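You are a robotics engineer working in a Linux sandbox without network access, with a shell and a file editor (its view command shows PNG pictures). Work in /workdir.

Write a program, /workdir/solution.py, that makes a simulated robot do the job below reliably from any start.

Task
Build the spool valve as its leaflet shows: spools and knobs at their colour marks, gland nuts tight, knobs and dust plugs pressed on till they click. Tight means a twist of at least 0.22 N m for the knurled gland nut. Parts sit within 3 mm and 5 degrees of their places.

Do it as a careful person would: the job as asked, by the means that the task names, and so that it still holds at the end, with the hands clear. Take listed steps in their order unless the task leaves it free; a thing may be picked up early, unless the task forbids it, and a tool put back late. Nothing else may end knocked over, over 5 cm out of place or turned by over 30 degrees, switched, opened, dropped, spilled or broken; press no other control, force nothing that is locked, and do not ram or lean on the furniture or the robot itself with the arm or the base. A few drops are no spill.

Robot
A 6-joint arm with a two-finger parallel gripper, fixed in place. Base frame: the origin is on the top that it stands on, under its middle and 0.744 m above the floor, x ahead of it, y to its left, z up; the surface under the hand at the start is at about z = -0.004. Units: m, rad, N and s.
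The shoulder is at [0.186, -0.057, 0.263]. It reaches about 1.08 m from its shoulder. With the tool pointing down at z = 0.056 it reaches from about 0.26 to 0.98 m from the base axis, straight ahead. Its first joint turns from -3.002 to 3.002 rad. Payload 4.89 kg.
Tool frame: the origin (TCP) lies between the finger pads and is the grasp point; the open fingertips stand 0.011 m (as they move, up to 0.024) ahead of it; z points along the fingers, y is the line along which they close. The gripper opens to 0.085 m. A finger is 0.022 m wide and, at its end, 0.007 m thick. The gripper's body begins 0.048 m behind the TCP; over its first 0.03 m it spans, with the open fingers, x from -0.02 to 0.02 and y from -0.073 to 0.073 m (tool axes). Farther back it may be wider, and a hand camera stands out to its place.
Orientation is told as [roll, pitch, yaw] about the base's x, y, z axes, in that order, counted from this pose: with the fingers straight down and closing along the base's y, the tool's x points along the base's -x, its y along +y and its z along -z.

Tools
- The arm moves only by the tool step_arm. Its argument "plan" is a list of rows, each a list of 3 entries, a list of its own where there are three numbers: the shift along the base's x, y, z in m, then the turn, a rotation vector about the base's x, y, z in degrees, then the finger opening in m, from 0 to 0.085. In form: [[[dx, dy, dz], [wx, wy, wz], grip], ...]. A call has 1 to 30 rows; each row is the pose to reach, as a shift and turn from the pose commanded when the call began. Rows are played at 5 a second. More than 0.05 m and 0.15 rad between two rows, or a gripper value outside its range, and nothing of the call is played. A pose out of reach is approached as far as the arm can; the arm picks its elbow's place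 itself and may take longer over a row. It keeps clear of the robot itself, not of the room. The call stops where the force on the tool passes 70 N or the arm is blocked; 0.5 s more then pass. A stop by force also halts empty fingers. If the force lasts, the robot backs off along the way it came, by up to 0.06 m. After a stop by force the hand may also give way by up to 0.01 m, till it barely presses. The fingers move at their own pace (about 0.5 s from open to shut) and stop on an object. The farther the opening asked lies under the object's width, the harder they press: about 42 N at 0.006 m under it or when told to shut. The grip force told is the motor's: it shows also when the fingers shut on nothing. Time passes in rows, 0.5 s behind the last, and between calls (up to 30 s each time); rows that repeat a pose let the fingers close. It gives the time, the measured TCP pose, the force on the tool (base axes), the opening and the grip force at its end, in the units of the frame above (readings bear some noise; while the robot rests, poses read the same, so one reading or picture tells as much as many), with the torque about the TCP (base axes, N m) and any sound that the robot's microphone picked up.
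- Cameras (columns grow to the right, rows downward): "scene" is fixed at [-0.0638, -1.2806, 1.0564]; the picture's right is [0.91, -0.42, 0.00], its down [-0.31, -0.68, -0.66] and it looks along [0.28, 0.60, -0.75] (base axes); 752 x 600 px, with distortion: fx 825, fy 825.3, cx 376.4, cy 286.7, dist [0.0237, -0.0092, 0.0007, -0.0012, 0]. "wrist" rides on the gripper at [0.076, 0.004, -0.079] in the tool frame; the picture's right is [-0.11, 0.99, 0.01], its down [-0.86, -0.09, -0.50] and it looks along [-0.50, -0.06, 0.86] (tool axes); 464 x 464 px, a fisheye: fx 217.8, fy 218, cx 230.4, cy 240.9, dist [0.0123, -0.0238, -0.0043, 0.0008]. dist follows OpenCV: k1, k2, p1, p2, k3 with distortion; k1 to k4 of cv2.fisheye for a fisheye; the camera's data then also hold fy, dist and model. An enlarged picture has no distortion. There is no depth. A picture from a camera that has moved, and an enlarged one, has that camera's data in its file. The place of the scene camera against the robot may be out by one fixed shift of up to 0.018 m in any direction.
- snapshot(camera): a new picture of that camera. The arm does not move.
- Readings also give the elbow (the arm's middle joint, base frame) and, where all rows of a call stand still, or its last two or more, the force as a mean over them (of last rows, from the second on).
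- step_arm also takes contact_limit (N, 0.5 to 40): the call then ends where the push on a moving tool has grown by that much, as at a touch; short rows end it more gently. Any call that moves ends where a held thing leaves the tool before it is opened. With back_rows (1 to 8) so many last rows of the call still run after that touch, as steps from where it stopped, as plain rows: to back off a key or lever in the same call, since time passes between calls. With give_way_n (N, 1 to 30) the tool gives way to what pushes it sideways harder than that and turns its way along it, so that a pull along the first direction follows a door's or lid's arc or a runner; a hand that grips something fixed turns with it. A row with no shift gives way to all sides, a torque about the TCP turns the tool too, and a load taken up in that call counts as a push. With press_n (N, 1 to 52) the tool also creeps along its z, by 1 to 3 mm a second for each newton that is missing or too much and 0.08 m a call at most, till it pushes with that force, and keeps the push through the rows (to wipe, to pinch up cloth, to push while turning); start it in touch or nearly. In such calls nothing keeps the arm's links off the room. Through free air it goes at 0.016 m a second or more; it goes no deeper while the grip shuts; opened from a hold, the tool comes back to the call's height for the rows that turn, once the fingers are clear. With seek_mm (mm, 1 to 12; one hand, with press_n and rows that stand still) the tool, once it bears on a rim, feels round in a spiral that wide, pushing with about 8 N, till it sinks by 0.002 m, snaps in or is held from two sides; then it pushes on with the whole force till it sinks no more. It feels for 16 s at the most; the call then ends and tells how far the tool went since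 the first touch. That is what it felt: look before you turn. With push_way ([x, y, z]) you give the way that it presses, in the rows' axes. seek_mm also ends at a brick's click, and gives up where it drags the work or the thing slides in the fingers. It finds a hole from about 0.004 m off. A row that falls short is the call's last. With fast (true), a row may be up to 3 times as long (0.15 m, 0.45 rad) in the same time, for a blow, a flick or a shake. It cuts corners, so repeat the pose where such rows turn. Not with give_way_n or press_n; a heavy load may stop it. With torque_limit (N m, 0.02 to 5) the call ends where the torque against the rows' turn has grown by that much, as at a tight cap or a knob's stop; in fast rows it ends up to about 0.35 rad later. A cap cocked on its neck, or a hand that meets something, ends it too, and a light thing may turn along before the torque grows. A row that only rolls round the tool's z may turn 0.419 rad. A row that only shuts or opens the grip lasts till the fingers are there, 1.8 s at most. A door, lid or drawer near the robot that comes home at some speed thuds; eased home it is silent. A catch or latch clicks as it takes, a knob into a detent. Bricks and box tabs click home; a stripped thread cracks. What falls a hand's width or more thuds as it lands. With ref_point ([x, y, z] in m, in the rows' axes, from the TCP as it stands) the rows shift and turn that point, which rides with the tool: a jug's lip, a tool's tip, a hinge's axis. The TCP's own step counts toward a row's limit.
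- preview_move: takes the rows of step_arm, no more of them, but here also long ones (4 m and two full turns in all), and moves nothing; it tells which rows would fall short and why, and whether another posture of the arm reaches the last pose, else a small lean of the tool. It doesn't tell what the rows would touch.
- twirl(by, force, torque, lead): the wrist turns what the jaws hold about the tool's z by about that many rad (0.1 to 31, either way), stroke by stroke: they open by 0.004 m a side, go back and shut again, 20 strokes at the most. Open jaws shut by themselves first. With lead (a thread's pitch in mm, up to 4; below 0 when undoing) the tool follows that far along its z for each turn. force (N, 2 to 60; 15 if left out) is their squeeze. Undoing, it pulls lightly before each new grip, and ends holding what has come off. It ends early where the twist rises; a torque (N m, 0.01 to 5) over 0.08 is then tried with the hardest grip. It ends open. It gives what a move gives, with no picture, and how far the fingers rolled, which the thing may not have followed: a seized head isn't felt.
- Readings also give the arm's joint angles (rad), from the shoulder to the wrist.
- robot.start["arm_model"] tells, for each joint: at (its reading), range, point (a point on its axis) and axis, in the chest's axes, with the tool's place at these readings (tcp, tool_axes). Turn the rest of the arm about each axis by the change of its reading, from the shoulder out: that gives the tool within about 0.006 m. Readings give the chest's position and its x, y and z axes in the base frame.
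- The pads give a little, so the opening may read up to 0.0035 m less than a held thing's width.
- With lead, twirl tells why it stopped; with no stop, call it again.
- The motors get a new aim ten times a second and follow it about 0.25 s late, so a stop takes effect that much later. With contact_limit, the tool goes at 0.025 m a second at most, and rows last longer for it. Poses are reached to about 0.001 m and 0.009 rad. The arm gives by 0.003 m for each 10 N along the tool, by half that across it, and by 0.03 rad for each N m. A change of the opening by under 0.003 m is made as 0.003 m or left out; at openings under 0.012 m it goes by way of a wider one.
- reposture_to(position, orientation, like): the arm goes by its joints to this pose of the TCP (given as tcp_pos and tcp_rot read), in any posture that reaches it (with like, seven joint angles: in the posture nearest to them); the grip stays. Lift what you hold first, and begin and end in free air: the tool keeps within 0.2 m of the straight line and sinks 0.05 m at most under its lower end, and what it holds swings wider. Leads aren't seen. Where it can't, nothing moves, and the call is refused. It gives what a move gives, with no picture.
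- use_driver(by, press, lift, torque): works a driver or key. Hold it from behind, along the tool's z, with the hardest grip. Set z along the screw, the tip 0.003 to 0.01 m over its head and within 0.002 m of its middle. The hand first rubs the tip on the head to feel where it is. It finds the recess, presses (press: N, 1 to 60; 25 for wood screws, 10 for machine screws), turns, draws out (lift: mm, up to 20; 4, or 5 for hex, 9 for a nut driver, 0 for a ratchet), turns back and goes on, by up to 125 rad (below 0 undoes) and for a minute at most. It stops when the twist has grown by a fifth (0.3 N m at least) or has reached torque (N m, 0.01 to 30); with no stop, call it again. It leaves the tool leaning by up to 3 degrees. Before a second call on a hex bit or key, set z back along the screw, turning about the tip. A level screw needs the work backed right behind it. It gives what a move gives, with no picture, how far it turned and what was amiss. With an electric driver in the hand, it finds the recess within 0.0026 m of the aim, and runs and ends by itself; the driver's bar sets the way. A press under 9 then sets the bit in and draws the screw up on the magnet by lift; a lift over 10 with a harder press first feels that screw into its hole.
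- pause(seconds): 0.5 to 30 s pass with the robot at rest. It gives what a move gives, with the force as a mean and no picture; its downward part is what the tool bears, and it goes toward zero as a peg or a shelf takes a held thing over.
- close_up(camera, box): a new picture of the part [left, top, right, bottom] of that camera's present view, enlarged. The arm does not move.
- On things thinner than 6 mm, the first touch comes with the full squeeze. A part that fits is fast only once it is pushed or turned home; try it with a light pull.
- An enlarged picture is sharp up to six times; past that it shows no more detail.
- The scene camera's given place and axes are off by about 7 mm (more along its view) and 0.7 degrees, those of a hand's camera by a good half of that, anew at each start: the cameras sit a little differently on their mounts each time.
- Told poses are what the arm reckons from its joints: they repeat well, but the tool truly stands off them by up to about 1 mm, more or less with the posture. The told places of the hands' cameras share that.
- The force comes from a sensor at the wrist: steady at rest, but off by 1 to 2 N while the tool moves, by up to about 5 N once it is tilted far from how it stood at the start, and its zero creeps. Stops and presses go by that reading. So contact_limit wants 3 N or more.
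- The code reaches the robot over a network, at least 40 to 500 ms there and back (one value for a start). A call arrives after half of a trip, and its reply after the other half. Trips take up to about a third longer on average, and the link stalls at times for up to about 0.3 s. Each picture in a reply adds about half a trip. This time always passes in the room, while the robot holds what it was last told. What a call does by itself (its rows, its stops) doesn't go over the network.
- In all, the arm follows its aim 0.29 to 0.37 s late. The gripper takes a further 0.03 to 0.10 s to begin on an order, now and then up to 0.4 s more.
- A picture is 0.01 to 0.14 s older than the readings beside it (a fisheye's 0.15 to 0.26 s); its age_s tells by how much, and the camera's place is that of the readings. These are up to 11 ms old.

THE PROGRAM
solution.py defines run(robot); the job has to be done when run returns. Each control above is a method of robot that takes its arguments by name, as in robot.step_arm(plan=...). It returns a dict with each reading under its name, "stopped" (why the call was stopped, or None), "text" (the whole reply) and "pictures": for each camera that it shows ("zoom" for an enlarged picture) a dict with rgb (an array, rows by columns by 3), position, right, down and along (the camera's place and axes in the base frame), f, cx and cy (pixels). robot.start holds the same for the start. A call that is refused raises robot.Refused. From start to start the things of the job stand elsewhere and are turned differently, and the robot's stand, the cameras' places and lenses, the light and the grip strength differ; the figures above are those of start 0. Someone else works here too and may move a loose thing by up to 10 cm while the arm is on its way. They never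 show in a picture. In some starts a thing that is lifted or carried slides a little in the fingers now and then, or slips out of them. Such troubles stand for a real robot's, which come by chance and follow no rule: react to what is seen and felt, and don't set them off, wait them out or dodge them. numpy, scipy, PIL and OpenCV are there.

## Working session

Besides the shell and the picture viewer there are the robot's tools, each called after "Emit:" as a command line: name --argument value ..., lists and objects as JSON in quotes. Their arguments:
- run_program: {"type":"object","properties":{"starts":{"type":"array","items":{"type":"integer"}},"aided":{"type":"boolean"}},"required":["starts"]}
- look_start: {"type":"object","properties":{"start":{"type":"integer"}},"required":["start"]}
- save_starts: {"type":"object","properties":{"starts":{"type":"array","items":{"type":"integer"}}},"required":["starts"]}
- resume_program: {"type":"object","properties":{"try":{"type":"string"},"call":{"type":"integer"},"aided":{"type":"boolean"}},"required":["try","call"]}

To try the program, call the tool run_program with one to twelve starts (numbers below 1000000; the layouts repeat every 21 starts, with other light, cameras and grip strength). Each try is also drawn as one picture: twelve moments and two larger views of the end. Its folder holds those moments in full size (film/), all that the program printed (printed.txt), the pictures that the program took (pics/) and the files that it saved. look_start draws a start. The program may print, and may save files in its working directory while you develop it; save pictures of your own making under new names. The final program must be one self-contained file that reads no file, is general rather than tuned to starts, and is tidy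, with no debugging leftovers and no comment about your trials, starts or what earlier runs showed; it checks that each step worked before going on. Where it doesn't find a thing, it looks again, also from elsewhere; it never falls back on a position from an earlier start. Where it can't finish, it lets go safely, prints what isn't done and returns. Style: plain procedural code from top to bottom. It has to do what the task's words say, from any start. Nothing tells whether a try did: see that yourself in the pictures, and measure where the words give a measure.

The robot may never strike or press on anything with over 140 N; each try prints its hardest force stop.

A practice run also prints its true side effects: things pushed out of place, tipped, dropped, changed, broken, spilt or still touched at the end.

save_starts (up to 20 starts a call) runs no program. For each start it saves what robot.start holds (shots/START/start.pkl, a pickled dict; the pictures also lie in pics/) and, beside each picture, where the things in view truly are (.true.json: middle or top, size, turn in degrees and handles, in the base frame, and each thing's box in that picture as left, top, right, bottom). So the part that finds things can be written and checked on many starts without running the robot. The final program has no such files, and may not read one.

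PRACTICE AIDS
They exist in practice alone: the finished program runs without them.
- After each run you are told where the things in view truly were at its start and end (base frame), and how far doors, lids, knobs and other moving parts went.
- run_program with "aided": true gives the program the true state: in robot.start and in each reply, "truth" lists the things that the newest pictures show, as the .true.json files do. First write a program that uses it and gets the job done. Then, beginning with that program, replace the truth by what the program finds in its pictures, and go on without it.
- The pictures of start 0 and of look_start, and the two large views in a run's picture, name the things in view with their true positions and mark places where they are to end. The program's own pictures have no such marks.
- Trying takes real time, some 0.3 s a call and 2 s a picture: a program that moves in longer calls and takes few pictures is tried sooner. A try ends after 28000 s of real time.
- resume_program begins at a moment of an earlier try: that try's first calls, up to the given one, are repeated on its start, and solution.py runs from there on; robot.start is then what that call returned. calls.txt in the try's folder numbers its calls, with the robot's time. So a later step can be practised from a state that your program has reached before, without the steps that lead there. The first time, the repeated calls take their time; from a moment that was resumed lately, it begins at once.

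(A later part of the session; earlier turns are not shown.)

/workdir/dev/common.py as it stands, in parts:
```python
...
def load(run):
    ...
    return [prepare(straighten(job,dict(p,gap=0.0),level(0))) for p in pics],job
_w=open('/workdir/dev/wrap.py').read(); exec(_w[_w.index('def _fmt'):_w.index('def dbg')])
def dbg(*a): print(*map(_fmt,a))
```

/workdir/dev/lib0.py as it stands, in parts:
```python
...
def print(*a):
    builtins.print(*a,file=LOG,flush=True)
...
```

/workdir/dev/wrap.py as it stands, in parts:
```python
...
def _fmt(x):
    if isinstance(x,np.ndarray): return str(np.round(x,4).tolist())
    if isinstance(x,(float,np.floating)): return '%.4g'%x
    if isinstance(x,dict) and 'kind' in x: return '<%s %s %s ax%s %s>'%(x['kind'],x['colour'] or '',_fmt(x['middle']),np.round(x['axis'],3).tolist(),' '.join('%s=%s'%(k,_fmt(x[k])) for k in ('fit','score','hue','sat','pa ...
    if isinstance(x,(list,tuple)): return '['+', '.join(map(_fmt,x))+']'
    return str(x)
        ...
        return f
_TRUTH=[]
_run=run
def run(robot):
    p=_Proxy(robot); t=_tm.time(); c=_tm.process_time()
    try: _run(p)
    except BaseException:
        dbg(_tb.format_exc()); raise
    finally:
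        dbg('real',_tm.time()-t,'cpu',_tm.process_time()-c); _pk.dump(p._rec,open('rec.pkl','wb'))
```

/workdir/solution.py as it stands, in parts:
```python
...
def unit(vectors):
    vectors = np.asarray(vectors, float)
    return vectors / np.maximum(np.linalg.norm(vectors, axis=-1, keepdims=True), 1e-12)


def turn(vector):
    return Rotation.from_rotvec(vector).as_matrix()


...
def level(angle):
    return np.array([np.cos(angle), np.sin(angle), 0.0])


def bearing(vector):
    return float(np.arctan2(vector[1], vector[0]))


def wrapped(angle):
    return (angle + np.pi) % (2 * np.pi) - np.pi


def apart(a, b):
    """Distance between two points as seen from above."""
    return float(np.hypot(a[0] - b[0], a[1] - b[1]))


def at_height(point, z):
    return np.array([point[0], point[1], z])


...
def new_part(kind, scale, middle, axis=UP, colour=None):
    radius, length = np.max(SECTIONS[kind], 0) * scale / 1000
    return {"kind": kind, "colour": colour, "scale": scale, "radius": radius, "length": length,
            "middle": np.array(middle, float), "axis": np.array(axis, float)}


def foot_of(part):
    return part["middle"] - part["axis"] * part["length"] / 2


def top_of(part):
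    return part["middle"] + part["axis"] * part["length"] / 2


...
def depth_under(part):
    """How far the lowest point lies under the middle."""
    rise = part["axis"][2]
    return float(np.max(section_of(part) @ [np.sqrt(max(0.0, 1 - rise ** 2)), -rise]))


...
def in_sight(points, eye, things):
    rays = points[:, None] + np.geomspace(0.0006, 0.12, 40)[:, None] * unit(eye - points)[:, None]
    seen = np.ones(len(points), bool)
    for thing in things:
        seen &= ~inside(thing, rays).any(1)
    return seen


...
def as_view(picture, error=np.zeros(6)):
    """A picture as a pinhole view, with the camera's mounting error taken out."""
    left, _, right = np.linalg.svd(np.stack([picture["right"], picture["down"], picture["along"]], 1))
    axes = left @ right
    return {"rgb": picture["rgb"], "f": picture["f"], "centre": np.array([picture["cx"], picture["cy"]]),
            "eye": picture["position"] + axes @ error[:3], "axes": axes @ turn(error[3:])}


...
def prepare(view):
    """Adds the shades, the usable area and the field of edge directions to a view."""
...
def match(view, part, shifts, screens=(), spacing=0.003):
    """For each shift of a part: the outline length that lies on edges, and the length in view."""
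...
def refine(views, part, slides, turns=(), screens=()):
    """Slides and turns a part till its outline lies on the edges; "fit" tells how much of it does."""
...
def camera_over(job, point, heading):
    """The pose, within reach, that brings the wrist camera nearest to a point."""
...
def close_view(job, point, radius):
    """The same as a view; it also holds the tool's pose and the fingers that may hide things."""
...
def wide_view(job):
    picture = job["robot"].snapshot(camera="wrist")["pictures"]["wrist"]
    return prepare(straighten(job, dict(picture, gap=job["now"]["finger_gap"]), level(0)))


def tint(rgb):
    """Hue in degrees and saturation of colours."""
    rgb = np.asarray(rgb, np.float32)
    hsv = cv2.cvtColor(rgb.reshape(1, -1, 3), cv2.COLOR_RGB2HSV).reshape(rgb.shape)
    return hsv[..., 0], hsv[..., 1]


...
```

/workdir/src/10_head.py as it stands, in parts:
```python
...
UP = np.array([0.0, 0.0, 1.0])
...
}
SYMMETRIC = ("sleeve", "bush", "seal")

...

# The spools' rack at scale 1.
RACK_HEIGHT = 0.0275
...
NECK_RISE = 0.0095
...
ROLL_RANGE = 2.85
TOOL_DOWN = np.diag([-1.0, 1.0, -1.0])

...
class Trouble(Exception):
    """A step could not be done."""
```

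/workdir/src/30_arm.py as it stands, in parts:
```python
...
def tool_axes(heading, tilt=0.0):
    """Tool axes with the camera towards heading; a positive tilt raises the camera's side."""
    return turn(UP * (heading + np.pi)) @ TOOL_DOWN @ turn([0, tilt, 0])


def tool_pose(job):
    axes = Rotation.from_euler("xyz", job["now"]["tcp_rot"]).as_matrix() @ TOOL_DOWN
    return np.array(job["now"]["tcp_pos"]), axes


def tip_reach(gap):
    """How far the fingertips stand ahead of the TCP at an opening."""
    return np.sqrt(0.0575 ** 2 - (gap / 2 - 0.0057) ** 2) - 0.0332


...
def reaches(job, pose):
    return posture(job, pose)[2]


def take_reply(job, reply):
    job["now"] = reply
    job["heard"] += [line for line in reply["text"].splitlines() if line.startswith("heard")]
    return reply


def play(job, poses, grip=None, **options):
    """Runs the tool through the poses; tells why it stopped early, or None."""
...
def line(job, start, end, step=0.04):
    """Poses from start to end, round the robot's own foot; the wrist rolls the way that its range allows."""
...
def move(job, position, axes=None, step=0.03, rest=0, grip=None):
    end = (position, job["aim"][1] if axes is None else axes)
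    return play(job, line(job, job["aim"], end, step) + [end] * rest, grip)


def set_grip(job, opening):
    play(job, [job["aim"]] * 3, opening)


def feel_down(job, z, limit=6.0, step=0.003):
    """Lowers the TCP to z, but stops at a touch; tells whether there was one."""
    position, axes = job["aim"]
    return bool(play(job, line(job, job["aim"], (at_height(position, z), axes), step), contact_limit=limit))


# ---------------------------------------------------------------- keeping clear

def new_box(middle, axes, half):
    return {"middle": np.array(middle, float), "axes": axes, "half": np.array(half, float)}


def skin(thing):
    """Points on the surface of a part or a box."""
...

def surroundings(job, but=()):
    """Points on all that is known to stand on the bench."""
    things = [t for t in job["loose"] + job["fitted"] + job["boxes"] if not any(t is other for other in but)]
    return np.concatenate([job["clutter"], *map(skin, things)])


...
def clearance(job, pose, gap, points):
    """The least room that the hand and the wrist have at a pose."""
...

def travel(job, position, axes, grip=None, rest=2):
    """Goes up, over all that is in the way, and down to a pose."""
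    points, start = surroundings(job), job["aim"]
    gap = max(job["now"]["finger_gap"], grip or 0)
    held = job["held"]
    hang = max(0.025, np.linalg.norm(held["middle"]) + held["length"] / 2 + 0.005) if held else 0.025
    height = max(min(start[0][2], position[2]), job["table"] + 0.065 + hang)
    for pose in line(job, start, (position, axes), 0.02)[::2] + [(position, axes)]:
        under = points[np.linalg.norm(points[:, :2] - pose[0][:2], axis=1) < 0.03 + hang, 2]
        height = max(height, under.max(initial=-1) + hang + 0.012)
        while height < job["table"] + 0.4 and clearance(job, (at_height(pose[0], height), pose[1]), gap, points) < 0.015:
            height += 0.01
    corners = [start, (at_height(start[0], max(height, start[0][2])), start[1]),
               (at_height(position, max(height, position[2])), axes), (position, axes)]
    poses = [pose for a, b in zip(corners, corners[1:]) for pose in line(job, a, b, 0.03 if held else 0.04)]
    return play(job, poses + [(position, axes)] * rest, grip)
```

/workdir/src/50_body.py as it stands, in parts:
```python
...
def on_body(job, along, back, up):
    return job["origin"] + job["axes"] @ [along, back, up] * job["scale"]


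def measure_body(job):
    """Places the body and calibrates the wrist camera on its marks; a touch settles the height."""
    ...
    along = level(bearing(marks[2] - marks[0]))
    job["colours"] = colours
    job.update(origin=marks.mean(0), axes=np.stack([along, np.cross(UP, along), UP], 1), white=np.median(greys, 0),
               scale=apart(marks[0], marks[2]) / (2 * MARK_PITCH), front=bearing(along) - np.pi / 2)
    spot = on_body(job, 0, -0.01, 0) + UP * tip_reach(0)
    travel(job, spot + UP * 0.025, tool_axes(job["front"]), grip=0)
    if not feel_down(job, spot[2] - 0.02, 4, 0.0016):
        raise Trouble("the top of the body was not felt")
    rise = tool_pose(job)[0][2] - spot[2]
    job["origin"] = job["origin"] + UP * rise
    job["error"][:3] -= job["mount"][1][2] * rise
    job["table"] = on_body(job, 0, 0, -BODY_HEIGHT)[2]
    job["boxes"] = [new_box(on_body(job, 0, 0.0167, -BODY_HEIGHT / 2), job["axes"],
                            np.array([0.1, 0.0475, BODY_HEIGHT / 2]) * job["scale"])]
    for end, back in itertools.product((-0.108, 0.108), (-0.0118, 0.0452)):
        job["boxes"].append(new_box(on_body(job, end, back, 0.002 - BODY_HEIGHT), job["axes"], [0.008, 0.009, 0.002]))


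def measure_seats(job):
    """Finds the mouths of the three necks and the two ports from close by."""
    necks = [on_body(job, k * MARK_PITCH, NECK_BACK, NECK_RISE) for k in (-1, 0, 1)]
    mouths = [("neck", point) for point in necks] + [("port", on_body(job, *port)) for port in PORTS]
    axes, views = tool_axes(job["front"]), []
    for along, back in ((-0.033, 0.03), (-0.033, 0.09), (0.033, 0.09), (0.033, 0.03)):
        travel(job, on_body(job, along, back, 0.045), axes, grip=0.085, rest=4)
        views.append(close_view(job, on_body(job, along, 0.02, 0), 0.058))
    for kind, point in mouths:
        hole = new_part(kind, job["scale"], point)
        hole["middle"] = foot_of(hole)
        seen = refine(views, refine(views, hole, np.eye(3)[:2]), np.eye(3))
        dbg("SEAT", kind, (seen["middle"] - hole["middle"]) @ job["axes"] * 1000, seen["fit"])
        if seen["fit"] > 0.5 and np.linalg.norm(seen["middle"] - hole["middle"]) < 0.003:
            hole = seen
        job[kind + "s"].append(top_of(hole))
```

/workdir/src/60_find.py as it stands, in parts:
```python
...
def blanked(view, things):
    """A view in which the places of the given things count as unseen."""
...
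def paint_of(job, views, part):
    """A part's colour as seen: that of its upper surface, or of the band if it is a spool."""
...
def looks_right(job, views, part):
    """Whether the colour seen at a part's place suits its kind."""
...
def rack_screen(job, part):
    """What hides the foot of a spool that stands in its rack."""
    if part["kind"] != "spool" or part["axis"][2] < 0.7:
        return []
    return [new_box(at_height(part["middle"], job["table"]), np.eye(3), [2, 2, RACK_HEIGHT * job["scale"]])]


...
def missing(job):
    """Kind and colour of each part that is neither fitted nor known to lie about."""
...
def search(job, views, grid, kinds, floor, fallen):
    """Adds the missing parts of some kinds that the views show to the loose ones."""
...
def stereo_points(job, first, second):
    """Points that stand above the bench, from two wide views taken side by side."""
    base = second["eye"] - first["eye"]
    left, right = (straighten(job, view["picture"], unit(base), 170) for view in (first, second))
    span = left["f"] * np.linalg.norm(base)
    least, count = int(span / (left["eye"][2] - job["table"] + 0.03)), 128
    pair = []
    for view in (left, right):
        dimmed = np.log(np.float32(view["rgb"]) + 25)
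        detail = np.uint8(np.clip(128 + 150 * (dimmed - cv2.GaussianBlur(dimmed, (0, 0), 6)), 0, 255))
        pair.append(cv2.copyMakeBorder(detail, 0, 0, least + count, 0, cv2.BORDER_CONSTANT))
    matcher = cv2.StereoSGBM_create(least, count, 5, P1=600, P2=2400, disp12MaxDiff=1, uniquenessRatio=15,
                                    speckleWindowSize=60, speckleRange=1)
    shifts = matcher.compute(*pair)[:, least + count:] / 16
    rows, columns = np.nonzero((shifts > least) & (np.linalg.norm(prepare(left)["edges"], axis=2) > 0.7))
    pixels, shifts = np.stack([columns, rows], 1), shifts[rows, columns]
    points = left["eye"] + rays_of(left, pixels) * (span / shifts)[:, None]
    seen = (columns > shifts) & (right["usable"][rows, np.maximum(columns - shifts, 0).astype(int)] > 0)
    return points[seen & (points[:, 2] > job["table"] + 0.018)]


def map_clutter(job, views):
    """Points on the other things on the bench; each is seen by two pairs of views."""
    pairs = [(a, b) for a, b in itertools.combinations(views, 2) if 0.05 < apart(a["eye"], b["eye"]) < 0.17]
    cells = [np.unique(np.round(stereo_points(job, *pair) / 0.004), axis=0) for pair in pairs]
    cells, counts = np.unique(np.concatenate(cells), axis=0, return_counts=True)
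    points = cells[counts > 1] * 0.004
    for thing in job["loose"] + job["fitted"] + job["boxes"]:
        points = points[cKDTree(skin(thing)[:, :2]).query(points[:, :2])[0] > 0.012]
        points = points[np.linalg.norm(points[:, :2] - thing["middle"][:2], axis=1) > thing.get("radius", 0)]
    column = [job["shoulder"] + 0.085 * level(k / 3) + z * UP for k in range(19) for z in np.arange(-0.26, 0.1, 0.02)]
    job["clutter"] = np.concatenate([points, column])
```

View /workdir/v/a.png

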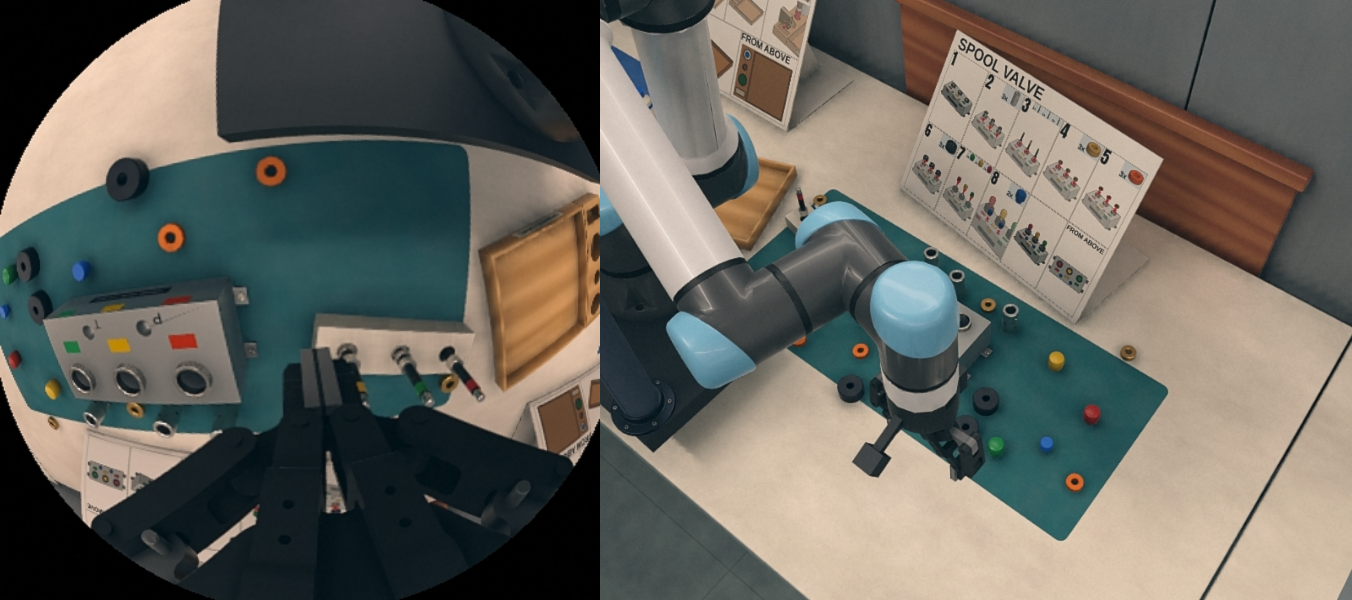

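```bash
cd /workdir && python - <<'E'
s=open('src/60_find.py').read()
s=s.replace('''    rows, columns = np.nonzero((shifts > least) & (np.linalg.norm(prepare(left)["edges"], axis=2) > 0.7))
''','''    edges = prepare(left)["edges"]
    strength = np.linalg.norm(edges, axis=2)
    rows, columns = np.nonzero((shifts > least) & (strength > 0.7) & (edges[..., 0] > -0.9 * strength))
''').replace('''< 0.17]''','''< 0.21]''')
old=s[s.index("    column = [job["):]
s=s.replace(old,'''    job["clutter"] = points


def place_rack(job):
    """Puts the rack among the obstacles, under the three spools that stand in it."""
    spools = np.array([part["middle"] for part in job["loose"] if rack_screen(job, part)])
    if len(spools) == 3:
        first, last = max(itertools.combinations(spools, 2), key=lambda pair: apart(*pair))
        job["rack"] = [new_box(at_height(spools.mean(0), job["table"]), turn(UP * bearing(last - first)),
                               [0.75 * apart(first, last), 0.02, RACK_HEIGHT * job["scale"]])]
        job["rack"] *= apart(first, last) < 0.13


def bench_grid(job, centre, along, across):
    u, v = np.meshgrid(np.arange(-along, along, 0.002), np.arange(-across, across, 0.002))
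    return centre + np.dstack([u, v]) @ job["axes"][:, :2].T


def views_from(job, places, height):
    """Wide views with the camera over each of the places, or as near as is safe."""
    views, points = [], surroundings(job)
    for place in places:
        behind = (place - job["origin"]) @ job["axes"][:, 1]
        place = at_height(place - job["axes"][:, 1] * max(0.0, behind - 0.085), job["table"] + height)
        travel(job, *raised(job, camera_over(job, place, job["front"]), 0, points), grip=0, rest=3)
        views.append(wide_view(job))
    return views


def search_all_ways(job, views, grid, kinds):
    """Looks for missing parts on the bench and on the body, standing first and then fallen."""
    beside = [blanked(view, job["boxes"][:1]) for view in views]
    search(job, beside, grid, kinds, job["table"], False)
    lost = [kind for kind in kinds if kind in dict(missing(job))]
    if lost:
        search(job, [blanked(view, job["loose"]) for view in beside], grid, lost, job["table"], True)


def survey(job, widen=0.0):
    """Looks over the whole bench and lists the loose parts and the clutter anew."""
    row = np.arange(-0.32 - widen, 0.41 + widen, 0.08)
    places = [on_body(job, u, -0.11 - widen, 0) for u in row] + [on_body(job, u, 0.085, 0) for u in row[::-1]]
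    views = views_from(job, places, 0.27)
    job["loose"] = []
    search_all_ways(job, views, bench_grid(job, on_body(job, 0.04, 0, 0), 0.5 + widen, 0.26 + widen), ORDER)
    place_rack(job)
    map_clutter(job, views)
    job["places"] += [part["middle"] for part in job["loose"] if part["kind"] != "spool"]


def look_round(job, point):
    """Looks again at the bench near a point, where something has moved or fallen."""
    shifts = ((-0.06, -0.06), (0.06, -0.06), (0.06, 0.05), (-0.06, 0.05))
    views = views_from(job, [point + job["axes"][:, :2] @ shift for shift in shifts], 0.25)
    job["loose"] = [part for part in job["loose"] if apart(part["middle"], point) > 0.14]
    search_all_ways(job, views, bench_grid(job, point, 0.18, 0.18), ORDER)
    place_rack(job)


def coarse(view):
    """A close view at a third of its size, in which edges are found from farther off."""
    return prepare({**view, "rgb": cv2.resize(view["rgb"], None, fx=1 / 3, fy=1 / 3, interpolation=cv2.INTER_AREA),
                    "usable": cv2.resize(view["usable"], None, fx=1 / 3, fy=1 / 3),
                    "f": view["f"] / 3, "centre": (view["centre"] + 0.5) / 3 - 0.5})


def best_place(view, models, shifts, screens=()):
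    """The model and the shift of it that suit a close view best."""
    small = coarse(view)
    scores = np.array([found / (length + 0.03) for found, length in
                       (match(small, model, shifts, screens, 0.002) for model in models)])
    which, shift = np.unravel_index(scores.argmax(), scores.shape)
    return dict(models[which], middle=models[which]["middle"] + shifts[shift], score=scores.max())


def lattice(first, second, reach):
    """Shifts in two directions, a millimetre apart."""
    steps = np.arange(-reach, reach + 0.0005, 0.001)
    return np.array(list(itertools.product(steps, steps))) @ [first, second]


def locate(job, part):
    """A loose part's exact place from a close view; None if it is not there."""
    view = close_view(job, part["middle"], part["length"] / 2 + 0.032)
    screens, flat = job["boxes"][:1] + rack_screen(job, part), np.eye(3)[:2]
    lying = abs(part["axis"][2]) < 0.7
    models = [dict(part, axis=turn(UP * swing) @ part["axis"]) for swing in np.arange(-3 * lying, 3 * lying + 1) * 0.05]
    seen = best_place(view, models, lattice(*flat, 0.012), screens)
    seen = refine([view], seen, flat, [UP] * lying, screens)
    dbg("LOCATE", seen, "moved", (seen["middle"] - part["middle"]) * 1000, tint(paint_of(job, [view], seen)))
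    return seen if seen["fit"] > 0.45 and looks_right(job, [view], seen) else None
''')
open('src/60_find.py','w').write(s)

s=open('src/30_arm.py').read()
s=s.replace('''    things = [t for t in job["loose"] + job["fitted"] + job["boxes"] if not any(t is other for other in but)]
    return np.concatenate([job["clutter"], *map(skin, things)])
''','''    things = [thing for thing in job["loose"] + job["fitted"] + job["boxes"] + job["rack"] if thing is not but]
    return np.concatenate([job["own"], *map(skin, things)] + [job["clutter"]] * clutter)
''').replace("def surroundings(job, but=()):","def surroundings(job, but=None, clutter=True):")
s=s.replace('''        height = max(height, under.max(initial=-1) + hang + 0.012)
        while height < job["table"] + 0.4 and clearance(job, (at_height(pose[0], height), pose[1]), gap, points) < 0.015:
            height += 0.01
''','''        height = max(height, under.max(initial=-1) + hang + 0.012)
        height = raised(job, (at_height(pose[0], height), pose[1]), gap, points)[0][2]
''').replace('''def travel(''','''def raised(job, pose, gap, points, room=0.015):
    """A pose lifted till the hand has room."""
    position, axes = pose
    while position[2] < job["table"] + 0.4 and clearance(job, (position, axes), gap, points) < room:
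        position = position + 0.005 * UP
    return position, axes


def travel(''').replace("< 0.03 + hang, 2]","< 0.02 + sweep, 2]").replace('''    height = max(min(start''','''    sweep = hang if min(-start[1][2, 2], -axes[2, 2]) < 0.95 else 0.02
    height = max(min(start''')
s=s.replace('''def feel_down(job, z, limit=6.0, step=0.003):
    """Lowers the TCP to z, but stops at a touch; tells whether there was one."""
    position, axes = job["aim"]
    return bool(play(job, line(job, job["aim"], (at_height(position, z), axes), step), contact_limit=limit))
''','''def feel_down(job, z, limit=6.0, step=0.003):
    """Lowers the TCP to z, but stops at a touch; tells whether there was one."""
    end = (at_height(job["aim"][0], z), job["aim"][1])
    return bool(play(job, line(job, job["aim"], end, step), contact_limit=limit))


def rise(job, by, grip=None):
    move(job, job["aim"][0] + UP * by, step=0.015, grip=grip)
''')
open('src/30_arm.py','w').write(s)

s=open('src/50_body.py').read()
s=s.replace("rise = tool_pose","excess = tool_pose").replace("UP * rise","UP * excess").replace("[2] * rise","[2] * excess")
s=s.replace('''        job[kind + "s"].append(top_of(hole))
''','''        job[kind + "s"].append(hole)
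    job["fitted"] += job["necks"]
''')
open('src/50_body.py','w').write(s)

s=open('src/10_head.py').read()
s=s.replace('''SYMMETRIC =''','''ORDER = ("sleeve", "spool", "bush", "seal", "nut", "knob", "plug")
SYMMETRIC =''').replace('''# The spools' rack''','''# How a part is held, in millimetres: height of the hold above its foot, fingertips past that, width there.
HOLDS = {"sleeve": (42, 8, 24.8), "spool": (79, 8.5, 9.4), "bush": (6.5, 3.5, 24.8), "seal": (5.5, 3, 24.9),
         "nut": (13, 7, 39.6), "knob": (14.5, 8.5, 25), "plug": (14, 5, 19)}

# Heights of a part's foot over the mouth of its neck or port, in millimetres:
# where it may first touch, where it is surely in, and where it is home.
DEPTHS = {"sleeve": (0, -8, -60.5), "spool": (0, -22, -60.5), "bush": (38, 20, -11), "seal": (38, 20, -0.5),
          "nut": (38, 1, -8.4), "knob": (38, 35.5, 28), "plug": (0, -1.2, -7.2)}
NUT_PITCH = 1.5
NUT_TORQUE = 0.32

# The spools' rack''').replace('''TOOL_DOWN =''','''BASE_BLOCK = (0.15, 0.215, 0.07)
TOOL_DOWN =''')
open('src/10_head.py','w').write(s)
E
cat > src/70_pick.py <<'E'


# ---------------------------------------------------------------- taking a part

def width_of(part):
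    return HOLDS[part["kind"]][2] * part["scale"] / 1000


def in_tool(part, pose):
    position, axes = pose
    return dict(part, middle=(part["middle"] - position) @ axes, axis=part["axis"] @ axes)


def in_base(part, pose):
    position, axes = pose
    return dict(part, middle=position + axes @ part["middle"], axis=axes @ part["axis"])


def finger_depth(axes, gap):
    """How far the fingers' lowest corner lies under the TCP."""
    return -axes[2, 2] * tip_reach(gap) + 0.011 * abs(axes[2, 0])


def grasp_pose(part, heading, tilt):
    height, past, width = np.array(HOLDS[part["kind"]]) * part["scale"] / 1000
    axes = tool_axes(heading, tilt)
    aside = 0.007 * np.clip(-3 * axes[2, 0], -1, 1) * (abs(part["axis"][2]) > 0.7)
    position = foot_of(part) + height * part["axis"] - axes @ [aside, 0, tip_reach(width) - past]
    lowest = part["middle"][2] - depth_under(part) + 0.002 + finger_depth(axes, width)
    return at_height(position, max(position[2], lowest)), axes


def sees(job, pose, part):
    """Whether neither the body nor the rack hides a part from the wrist camera at a pose."""
    points = skin(part)
    points = points[points[:, 2] > points[:, 2].max() - 0.012][::3]
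    return in_sight(points, pose[0] + pose[1] @ job["mount"][0], job["boxes"][:1] + job["rack"]).mean() > 0.9


def grasps(job, part, but):
    """The ways to take a part as (merit, heading, tilt, opening), the best first."""
    known = surroundings(job, but, False)
    known, clutter = (p[np.linalg.norm(p[:, :2] - part["middle"][:2], axis=1) < 0.3] for p in (known, job["clutter"]))
    headings = job["front"] + np.radians(np.arange(0, 360, 10))
    if abs(part["axis"][2]) < 0.7:
        headings = bearing(part["axis"]) + np.array([0, np.pi])
    ways = []
    for tilt in np.radians([0, 10, -10, 20, -20, 30, -30, 40, 50, 56]):
        for heading, spare in itertools.product(headings, (0.016, 0.007)):
            pose, opening = grasp_pose(part, heading, tilt), width_of(part) + spare
            above = (pose[0] + 0.06 * UP, pose[1])
            if not reaches(job, pose) or not reaches(job, (pose[0] + 0.12 * UP, pose[1])):
                continue
            path = [pose, (pose[0] + 0.03 * UP, pose[1])][:1 + (tilt != 0)]
            room = min(clearance(job, step, opening, known) for step in path)
            if room > 0:
                merit = (600 * min(room, 0.006) + 100 * min(room, 0.015) + 60 * spare - 5 * abs(tilt)
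                         + 300 * np.clip(clearance(job, pose, opening, clutter), -0.002, 0.012)
                         - 0.4 * abs(wrapped(heading - job["front"])) + 0.6 * sees(job, above, part))
                ways.append((merit, heading, tilt, opening))
        if part["axis"][2] > 0.7 and ways and max(ways)[0] > 8.5 - 5 * abs(tilt):
            break
    return sorted(ways, reverse=True)


def setting_pose(held, heading, foot, slope=np.pi / 2):
    """The tool's pose that puts a held part's foot at a point, its axis rising by slope."""
    lean = np.arctan2(held["axis"][0], -held["axis"][2])
    tilt = min((wrapped(lean + side * (np.pi / 2 - slope)) for side in (-1, 1)), key=abs)
    axes = tool_axes(heading, tilt)
    return foot - axes @ foot_of(held), axes


def release_pose(held, heading, seat):
    """The tool's lowest pose over a seat: the part is home, or the fingers are just over the mouth."""
    position, axes = setting_pose(held, heading, seat["home"])
    lowest = seat["mouth"][2] + 0.0015 + finger_depth(axes, width_of(held))
    return at_height(position, max(position[2], lowest)), axes


def seat_heading(job, held, seat):
    """The heading with which a held part is best brought to its seat; None if there is no room."""
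    points = surroundings(job)
    points = points[np.linalg.norm(points[:, :2] - seat["home"][:2], axis=1) > 0.022]
    ways = []
    for swing in np.radians(np.arange(-180, 180, 15)):
        pose = release_pose(held, job["front"] + swing, seat)
        steepest = 0.8 if held["kind"] in ("sleeve", "spool") else 0.55
        if reaches(job, pose) and -pose[1][2, 2] > np.cos(steepest):
            room = clearance(job, pose, width_of(held) + 0.01, points[points[:, 2] > seat["mouth"][2] + 0.002])
            if room > 0.002 and clearance(job, pose, width_of(held) + 0.01, points) > 0.0005:
                ways.append((min(room, 0.008) - 0.002 * abs(swing), job["front"] + swing))
    return max(ways)[1] if ways else None


def approach(job, part, way):
    """Hovers over a part and updates its place; tells whether it was seen there."""
    _, heading, tilt, opening = way
    (position, axes), points = grasp_pose(part, heading, tilt), surroundings(job, part)
    top = max(job["table"] + 0.06, part["middle"][2] + depth_under(part) + 0.012)
    hover = at_height(position, top + finger_depth(axes, opening))
    for back in (0, 0.025, 0.05, 0.075, 0.1):
        pose = raised(job, (hover - back * level(heading), axes), opening, points, 0.008 if back else 0.001)
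        if sees(job, pose, part):
            break
    travel(job, *pose, grip=opening, rest=4)
    seen = locate(job, part)
    if not seen:
        return False
    heading += wrapped(bearing(seen["axis"]) - bearing(part["axis"])) if abs(part["axis"][2]) < 0.7 else 0
    part.update(seen)
    job["grasp"] = position, axes = grasp_pose(part, heading, tilt)
    (travel if back else move)(job, at_height(position, hover[2] - 0.004), axes, rest=1)
    return True


def holding(job, part):
    return abs(job["now"]["finger_gap"] - width_of(part)) < 0.003


def let_go(job, part, lift):
    job["held"] = None
    set_grip(job, max(width_of(part), job["now"]["finger_gap"]) + 0.009)
    rise(job, lift)


def take(job, part):
    """Lowers the open fingers round a part and grips it; tells whether it is held."""
    height = job["aim"][0][2]
    touched = feel_down(job, job["grasp"][0][2], 5, 0.005)
    if touched and tool_pose(job)[0][2] > job["grasp"][0][2] + 0.002:
        rise(job, height - job["aim"][0][2])
        return False
    set_grip(job, 0)
    if not holding(job, part):
        let_go(job, part, height - job["aim"][0][2])
        return False
    job["loose"] = [other for other in job["loose"] if other is not part]
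    job["held"] = in_tool(part, tool_pose(job))
    dbg("HELD", job["held"])
    job["held"]["middle"][1] = 0.0
    job["held"]["axis"] = unit(job["held"]["axis"] * [1, 0, 1])
    return True


def check_hold(job):
    """Sees how the part now sits between the fingers; tells whether it is still there."""
    if not holding(job, job["held"]):
        return False
    part = in_base(job["held"], tool_pose(job))
    view = close_view(job, part["middle"], part["length"] / 2 + 0.026)
    part, (x, y, z) = in_base(job["held"], view["tool"]), view["tool"][1].T
    same = refine([view], part, [x, y])
    models = [dict(part, axis=turn(y * angle) @ part["axis"]) for angle in np.arange(-8, 9) * 0.04]
    slid = refine([view], best_place(view, models, lattice(x, z, 0.012)), [x, y, z], [y])
    free = refine([view], same, [x, y, z], [y])
    a, b, c = (in_tool(p, view["tool"]) for p in (same, free, slid))
    dbg("HOLD", part["kind"], *[((p["middle"] - job["held"]["middle"]) * 1000).round(2) for p in (a, b, c)], "lean",
        np.degrees([b["axis"][0], c["axis"][0]]).round(1), "fit", a["fit"], b["fit"], c["fit"])
    best = max(free, slid, key=lambda seen: seen["fit"])
    best = best if best["fit"] > same["fit"] + 0.08 else same
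    if best["fit"] > 0.4:
        job["held"] = in_tool(best, view["tool"])
    return True
E
cat > src/80_fit.py <<'E'


# ---------------------------------------------------------------- fitting a part

def list_seats(job):
    """All places that take a part, in the leaflet's order."""
    for kind in ORDER:
        for hole, colour in zip(job["ports" if kind == "plug" else "necks"], job["colours"]):
            entry, inside_at, home = (top_of(hole) + UP * depth * job["scale"] / 1000 for depth in DEPTHS[kind])
            name = f"{kind} in port {'PT'[job['colours'].index(colour)]}" if kind == "plug" else f"{kind} at {colour}"
            job["seats"].append({"kind": kind, "colour": colour if kind in ("spool", "knob") else None, "name": name,
                                 "mouth": top_of(hole), "entry": entry, "inside": inside_at, "home": home})


def part_at(job, seat):
    part = new_part(seat["kind"], job["scale"], seat["home"], colour=seat["colour"])
    return dict(part, middle=top_of(part))


def height_over_home(job, seat):
    """Looks at a seat; tells how far its part stands over home, or None if none is seen there."""
    part, axes = part_at(job, seat), tool_axes(job["front"])
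    place = seat["mouth"] + 0.045 * job["axes"][:, 1] + 0.06 * UP
    travel(job, *raised(job, (place, axes), 0.05, np.concatenate([surroundings(job), skin(part)])), grip=0.05, rest=4)
    view = close_view(job, at_height(part["middle"], max(top_of(part)[2] - 0.01, seat["mouth"][2])), 0.042)
    bore = new_part("bore", job["scale"], seat["mouth"] - UP * NECK_RISE * job["scale"])
    screens = [other for other in job["fitted"] if apart(other["middle"], seat["home"]) < 0.01]
    screens.append(job["boxes"][0] if seat["kind"] == "plug" else dict(bore, middle=foot_of(bore)))
    lifts = np.arange(-0.002, seat["entry"][2] - seat["home"][2] + 0.003, 0.001)
    models = [dict(part, middle=part["middle"] + UP * lift) for lift in lifts]
    seen = refine([view], best_place(view, models, np.zeros((1, 3)), screens), [UP, job["axes"][:, 0]], (), screens)
    dbg("SEATED", seat["name"], ((seen["middle"] - part["middle"]) @ job["axes"] * 1000).round(2), seen["fit"], seen["score"],
        tint(paint_of(job, [view], seen)), looks_right(job, [view], seen))
    return seen["middle"][2] - part["middle"][2] if seen["fit"] > 0.4 and looks_right(job, [view], seen) else None


def foot_height(job):
    return foot_of(in_base(job["held"], tool_pose(job)))[2]


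def insert(job, seat, heading):
    """Lowers the held part into or onto its seat, with small shifts if it catches; tells whether it went in."""
    nudges = [np.zeros(3)] * 2 + [reach * level(2.4 * k) for k, reach in enumerate(np.linspace(0.0007, 0.002, 10))]
    for nudge in nudges:
        if not check_hold(job):
            return False
        move(job, *setting_pose(job["held"], heading, seat["entry"] + nudge + 0.004 * UP), rest=1)
        lowest = release_pose(job["held"], heading, seat)[0][2]
        feel_down(job, lowest, 9, 0.002 if seat["kind"] in ("knob", "plug") else 0.003)
        dbg("INSERT", seat["name"], "foot over inside/home", (foot_height(job) - seat["inside"][2]) * 1000, (foot_height(job) - seat["home"][2]) * 1000,
            "off", ((foot_of(in_base(job["held"], tool_pose(job))) - seat["home"]) @ job["axes"] * 1000)[:2].round(2), job["now"]["ft_force"])
        if foot_height(job) < seat["inside"][2]:
            return True
        move(job, *setting_pose(job["held"], heading, seat["entry"] + 0.012 * UP), rest=4)
    return False


def press_home(job, seat):
    """Pushes the held knob or plug down, as hard as the grip allows; tells whether it clicked."""
    feel_down(job, job["aim"][0][2] - (foot_height(job) - seat["home"][2]) - 0.008, 20, 0.001)
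    return any("snap" in sound or "click" in sound for sound in job["heard"])


def tighten(job, seat, height):
    """Screws a nut down from a height over home; tells whether the twist asked for was reached."""
    nut = part_at(job, seat)
    position, axes = grasp_pose(dict(nut, middle=nut["middle"] + UP * height), job["front"], 0)
    move(job, position, axes, rest=1)
    reply = job["robot"].twirl(by=31, force=15, torque=NUT_TORQUE, lead=NUT_PITCH)
    take_reply(job, reply)
    job["aim"], job["grip"] = tool_pose(job), min(reply["finger_gap"], 0.085)
    return "torque" in (reply["stopped"] or "")


def fit_part(job, seat):
    for attempt in range(3):
        parts = [part for part in job["loose"] if (part["kind"], part["colour"]) == (seat["kind"], seat["colour"])]
        if not parts:
            raise Trouble(f"no {seat['name']}")
        way, part = max(((grasps(job, part, part)[:1], part) for part in parts), key=lambda pair: pair[0])
        dbg("TAKE", seat["name"], part, way[0][0], np.degrees([wrapped(way[0][1] - job["front"]), way[0][2]]), way[0][3])
        if not approach(job, part, way[0]) or not take(job, part):
            dbg("TROUBLE not taken")
            look_round(job, part["middle"])
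            continue
        heading = seat_heading(job, job["held"], seat)
        job["heard"] = []
        travel(job, *setting_pose(job["held"], heading, seat["entry"] + 0.012 * UP), rest=4)
        if not insert(job, seat, heading):
            dbg("TROUBLE lost", job["now"]["finger_gap"])
            if holding(job, part):
                raise Trouble("it does not go in")
            job["held"] = None
            look_round(job, tool_pose(job)[0])
            dbg("TRUTH", [(t["name"], t["centre"], t["tilt"]) for t in _TRUTH if part["kind"] in t["name"]])
            if any(p["axis"][2] < 0.7 for p in job["loose"]):
                raise Trouble("fallen")
            continue
        if seat["kind"] in ("knob", "plug"):
            dbg("CLICK", press_home(job, seat))
        if seat["kind"] == "nut":
            height = foot_height(job) - seat["home"][2]
            let_go(job, part, 0.003)
            dbg("TIGHT", tighten(job, seat, height))
            rise(job, 0.05)
        else:
            job["held"] = None
            set_grip(job, width_of(part) + 0.009)
            rise(job, 0.04)
        height_over_home(job, seat)
        job["fitted"].append(part_at(job, seat))
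        return
    raise Trouble("three tries")
E
cat > src/90_run.py <<'E'


# ---------------------------------------------------------------- the job

def new_job(robot):
    job = {"robot": robot, "now": robot.start, "lens": robot.start["pictures"]["wrist"], "grip": 0.085, "held": None,
           "error": np.zeros(6), "table": 0.0, "clutter": np.zeros((0, 3))}
    job.update({name: [] for name in ("heard", "loose", "fitted", "doubted", "boxes", "rack", "necks", "ports",
                                      "seats", "places")})
    job["aim"] = position, axes = tool_pose(job)
    wrist = as_view(job["lens"])
    job["mount"] = ((wrist["eye"] - position) @ axes, axes.T @ wrist["axes"])
    job["shoulder"] = np.add(robot.start["chest position"], robot.start["arm_model"]["point"][0])
    column = [job["shoulder"] + 0.08 * level(k / 3) + z * UP for k in range(19) for z in np.arange(-0.2, 0.1, 0.02)]
    job["own"] = np.concatenate([skin(new_box(np.zeros(3), np.eye(3), BASE_BLOCK)), column])
    job["own"] = job["own"][job["own"][:, 2] > -0.01]
    return job


def run(robot):
    job = new_job(robot)
    _JOB.append(job)
    try:
        measure_body(job)
        dbg("CAL", job["error"], job["origin"], job["scale"], job["table"])
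        measure_seats(job)
        list_seats(job)
        survey(job)
        for seat in job["seats"]:
            fit_part(job, seat)
    except Trouble as trouble:
        print(trouble)
    rise(job, 0.1)
E
python - <<'E'
s=open('dev/wrap.py').read()
s=s.replace("_TRUTH=[]\n","_TRUTH=[];_JOB=[]\n").replace("_pk.dump(p._rec,open('rec.pkl','wb'))","_pk.dump(p._rec,open('rec.pkl','wb'))\n        if _JOB: _pk.dump({k:v for k,v in _JOB[0].items() if k!='robot'},open('job.pkl','wb'))")
s=s.replace("return str(np.round(x,4).tolist())","return str(np.round(x.astype(float),4).tolist())")
open('dev/wrap.py','w').write(s)
E
cat > build.sh <<'E'
#!/bin/sh
cd /workdir && cat src/*.py "$@" dev/wrap.py > solution.py && python -c "import ast;ast.parse(open('solution.py').read())"
E
chmod +x build.sh; ./build.sh; cd dev; cat > t11.py <<'E'
import common
from common import *
for k in sys.argv[1:]:
    vs,old=survey(k,'010')
    class R: start=dict(old['now'],pictures={'wrist':old['lens']},**{k:v for k,v in load('010_start'+k)[1][0].items() if k in('arm_model',)})
    job=new_job(R); job.update({k:v for k,v in old.items()})
    for n in('neck','port'): job[n+'s']=[dict(new_part(n,job['scale'],p),middle=foot_of(new_part(n,job['scale'],p))) for p in job[n+'s']]
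    job['fitted']+=job['necks']; list_seats(job); common.dbg=lambda *a:None
    common.views_from=lambda *a:vs
    exec(open('/workdir/src/60_find.py').read().split('def survey(job')[1].split('\n\n\n')[0].join(['def survey2(job','']),common.__dict__); common.survey2(job)
    pickle.dump({k:v for k,v in job.items() if k!='robot'},open(f'/tmp/job{k}.pkl','wb'))
    for seat in job['seats']:
        t=time.time()
        parts = [part for part in job["loose"] if (part["kind"], part["colour"]) == (seat["kind"], seat["colour"])]
        way, part = max(((grasps(job, part, part)[:1], part) for part in parts), key=lambda pair: pair[0])
        if not way: print(seat['name'],'NO WAY',part['middle']); continue
        m,h,tl,op=way[0]; held=in_tool(part,grasp_pose(part,h,tl)); sh=seat_heading(job,held,seat)
        print(k,seat['name'],'%.1f h%d t%d o%.3f'%(m,np.degrees(wrapped(h-job['front'])),np.degrees(tl),op),None if sh is None else round(np.degrees(sh-job['front'])),in_base(held,setting_pose(held,0,seat['home']))['axis'][2].round(3),'%.1fs'%(time.time()-t),end=' | ')
        job['loose']=[p for p in job['loose'] if p is not part]; job['fitted'].append(part_at(job,seat))
    print()
E
(python t11.py 5 > /tmp/o1 2>&1 & python t11.py 29 >/tmp/o2 2>&1; wait); cat /tmp/o1 /tmp/o2
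```

```text
5 sleeve at red 10.3 h0 t0 o0.041 0 1.0 0.6s | 5 sleeve at yellow 10.0 h29 t0 o0.041 0 1.0 0.4s | 5 sleeve at green 9.8 h59 t0 o0.041 0 1.0 0.2s | 5 spool at red 9.4 h0 t10 o0.026 0 1.0 0.3s | 5 spool at yellow 10.1 h20 t0 o0.026 0 1.0 0.2s | 5 spool at green 9.6 h0 t0 o0.026 0 1.0 0.1s | 5 bush at red 10.3 h0 t0 o0.041 0 1.0 0.4s | 5 bush at yellow 10.3 h0 t0 o0.041 0 1.0 0.3s | 5 bush at green 9.1 h160 t0 o0.041 0 1.0 0.2s | 5 seal at red 10.3 h0 t0 o0.041 0 1.0 0.9s | 5 seal at yellow 10.3 h0 t0 o0.041 0 1.0 0.8s | 5 seal at green 4.6 h0 t40 o0.041 None 1.0 0.6s | 5 nut at red 10.3 h0 t0 o0.056 30 1.0 0.4s | 5 nut at yellow 10.0 h40 t0 o0.056 30 1.0 0.3s | 5 nut at green 9.9 h-49 t0 o0.056 30 1.0 0.1s | 5 knob at red 10.3 h0 t0 o0.042 0 1.0 0.1s | 5 knob at yellow 10.3 h0 t0 o0.042 0 1.0 0.1s | 5 knob at green 10.3 h0 t0 o0.042 0 1.0 0.1s | 5 plug in port P 10.3 h0 t0 o0.035 0 1.0 1.2s | 5 plug in port T 7.2 h0 t-10 o0.035 0 1.0 1.2s | 
29 sleeve at red 10.3 h0 t0 o0.041 0 1.0 0.3s | 29 sleeve at yellow 10.3 h0 t0 o0.041 0 1.0 0.2s | 29 sleeve at green 10.1 h-29 t0 o0.041 0 1.0 0.2s | 29 spool at red 10.1 h0 t0 o0.026 0 1.0 0.1s | 29 spool at yellow 10.1 h0 t0 o0.026 0 1.0 0.2s | 29 spool at green 10.3 h0 t0 o0.026 0 1.0 0.1s | 29 bush at red 10.3 h0 t0 o0.041 0 1.0 0.3s | 29 bush at yellow 10.3 h0 t0 o0.041 0 1.0 0.2s | 29 bush at green 9.9 h49 t0 o0.041 0 1.0 0.1s | 29 seal at red 10.3 h0 t0 o0.041 0 1.0 0.8s | 29 seal at yellow 10.3 h0 t0 o0.041 0 1.0 0.8s | 29 seal at green 7.7 h-170 t0 o0.041 0 1.0 0.6s | 29 nut at red 10.3 h0 t0 o0.056 30 1.0 0.2s | 29 nut at yellow 9.1 h40 t10 o0.056 0 1.0 0.1s | 29 nut at green 6.8 h119 t29 o0.056 0 1.0 0.1s | 29 knob at red 8.8 h-69 t0 o0.041 0 1.0 0.2s | 29 knob at yellow 10.3 h0 t0 o0.041 0 1.0 0.1s | 29 knob at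 green 10.3 h0 t0 o0.041 0 1.0 0.1s | 29 plug in port P 9.2 h20 t10 o0.035 0 1.0 0.1s | 29 plug in port T 9.0 h59 t10 o0.035 0 1.0 0.1s | 
```

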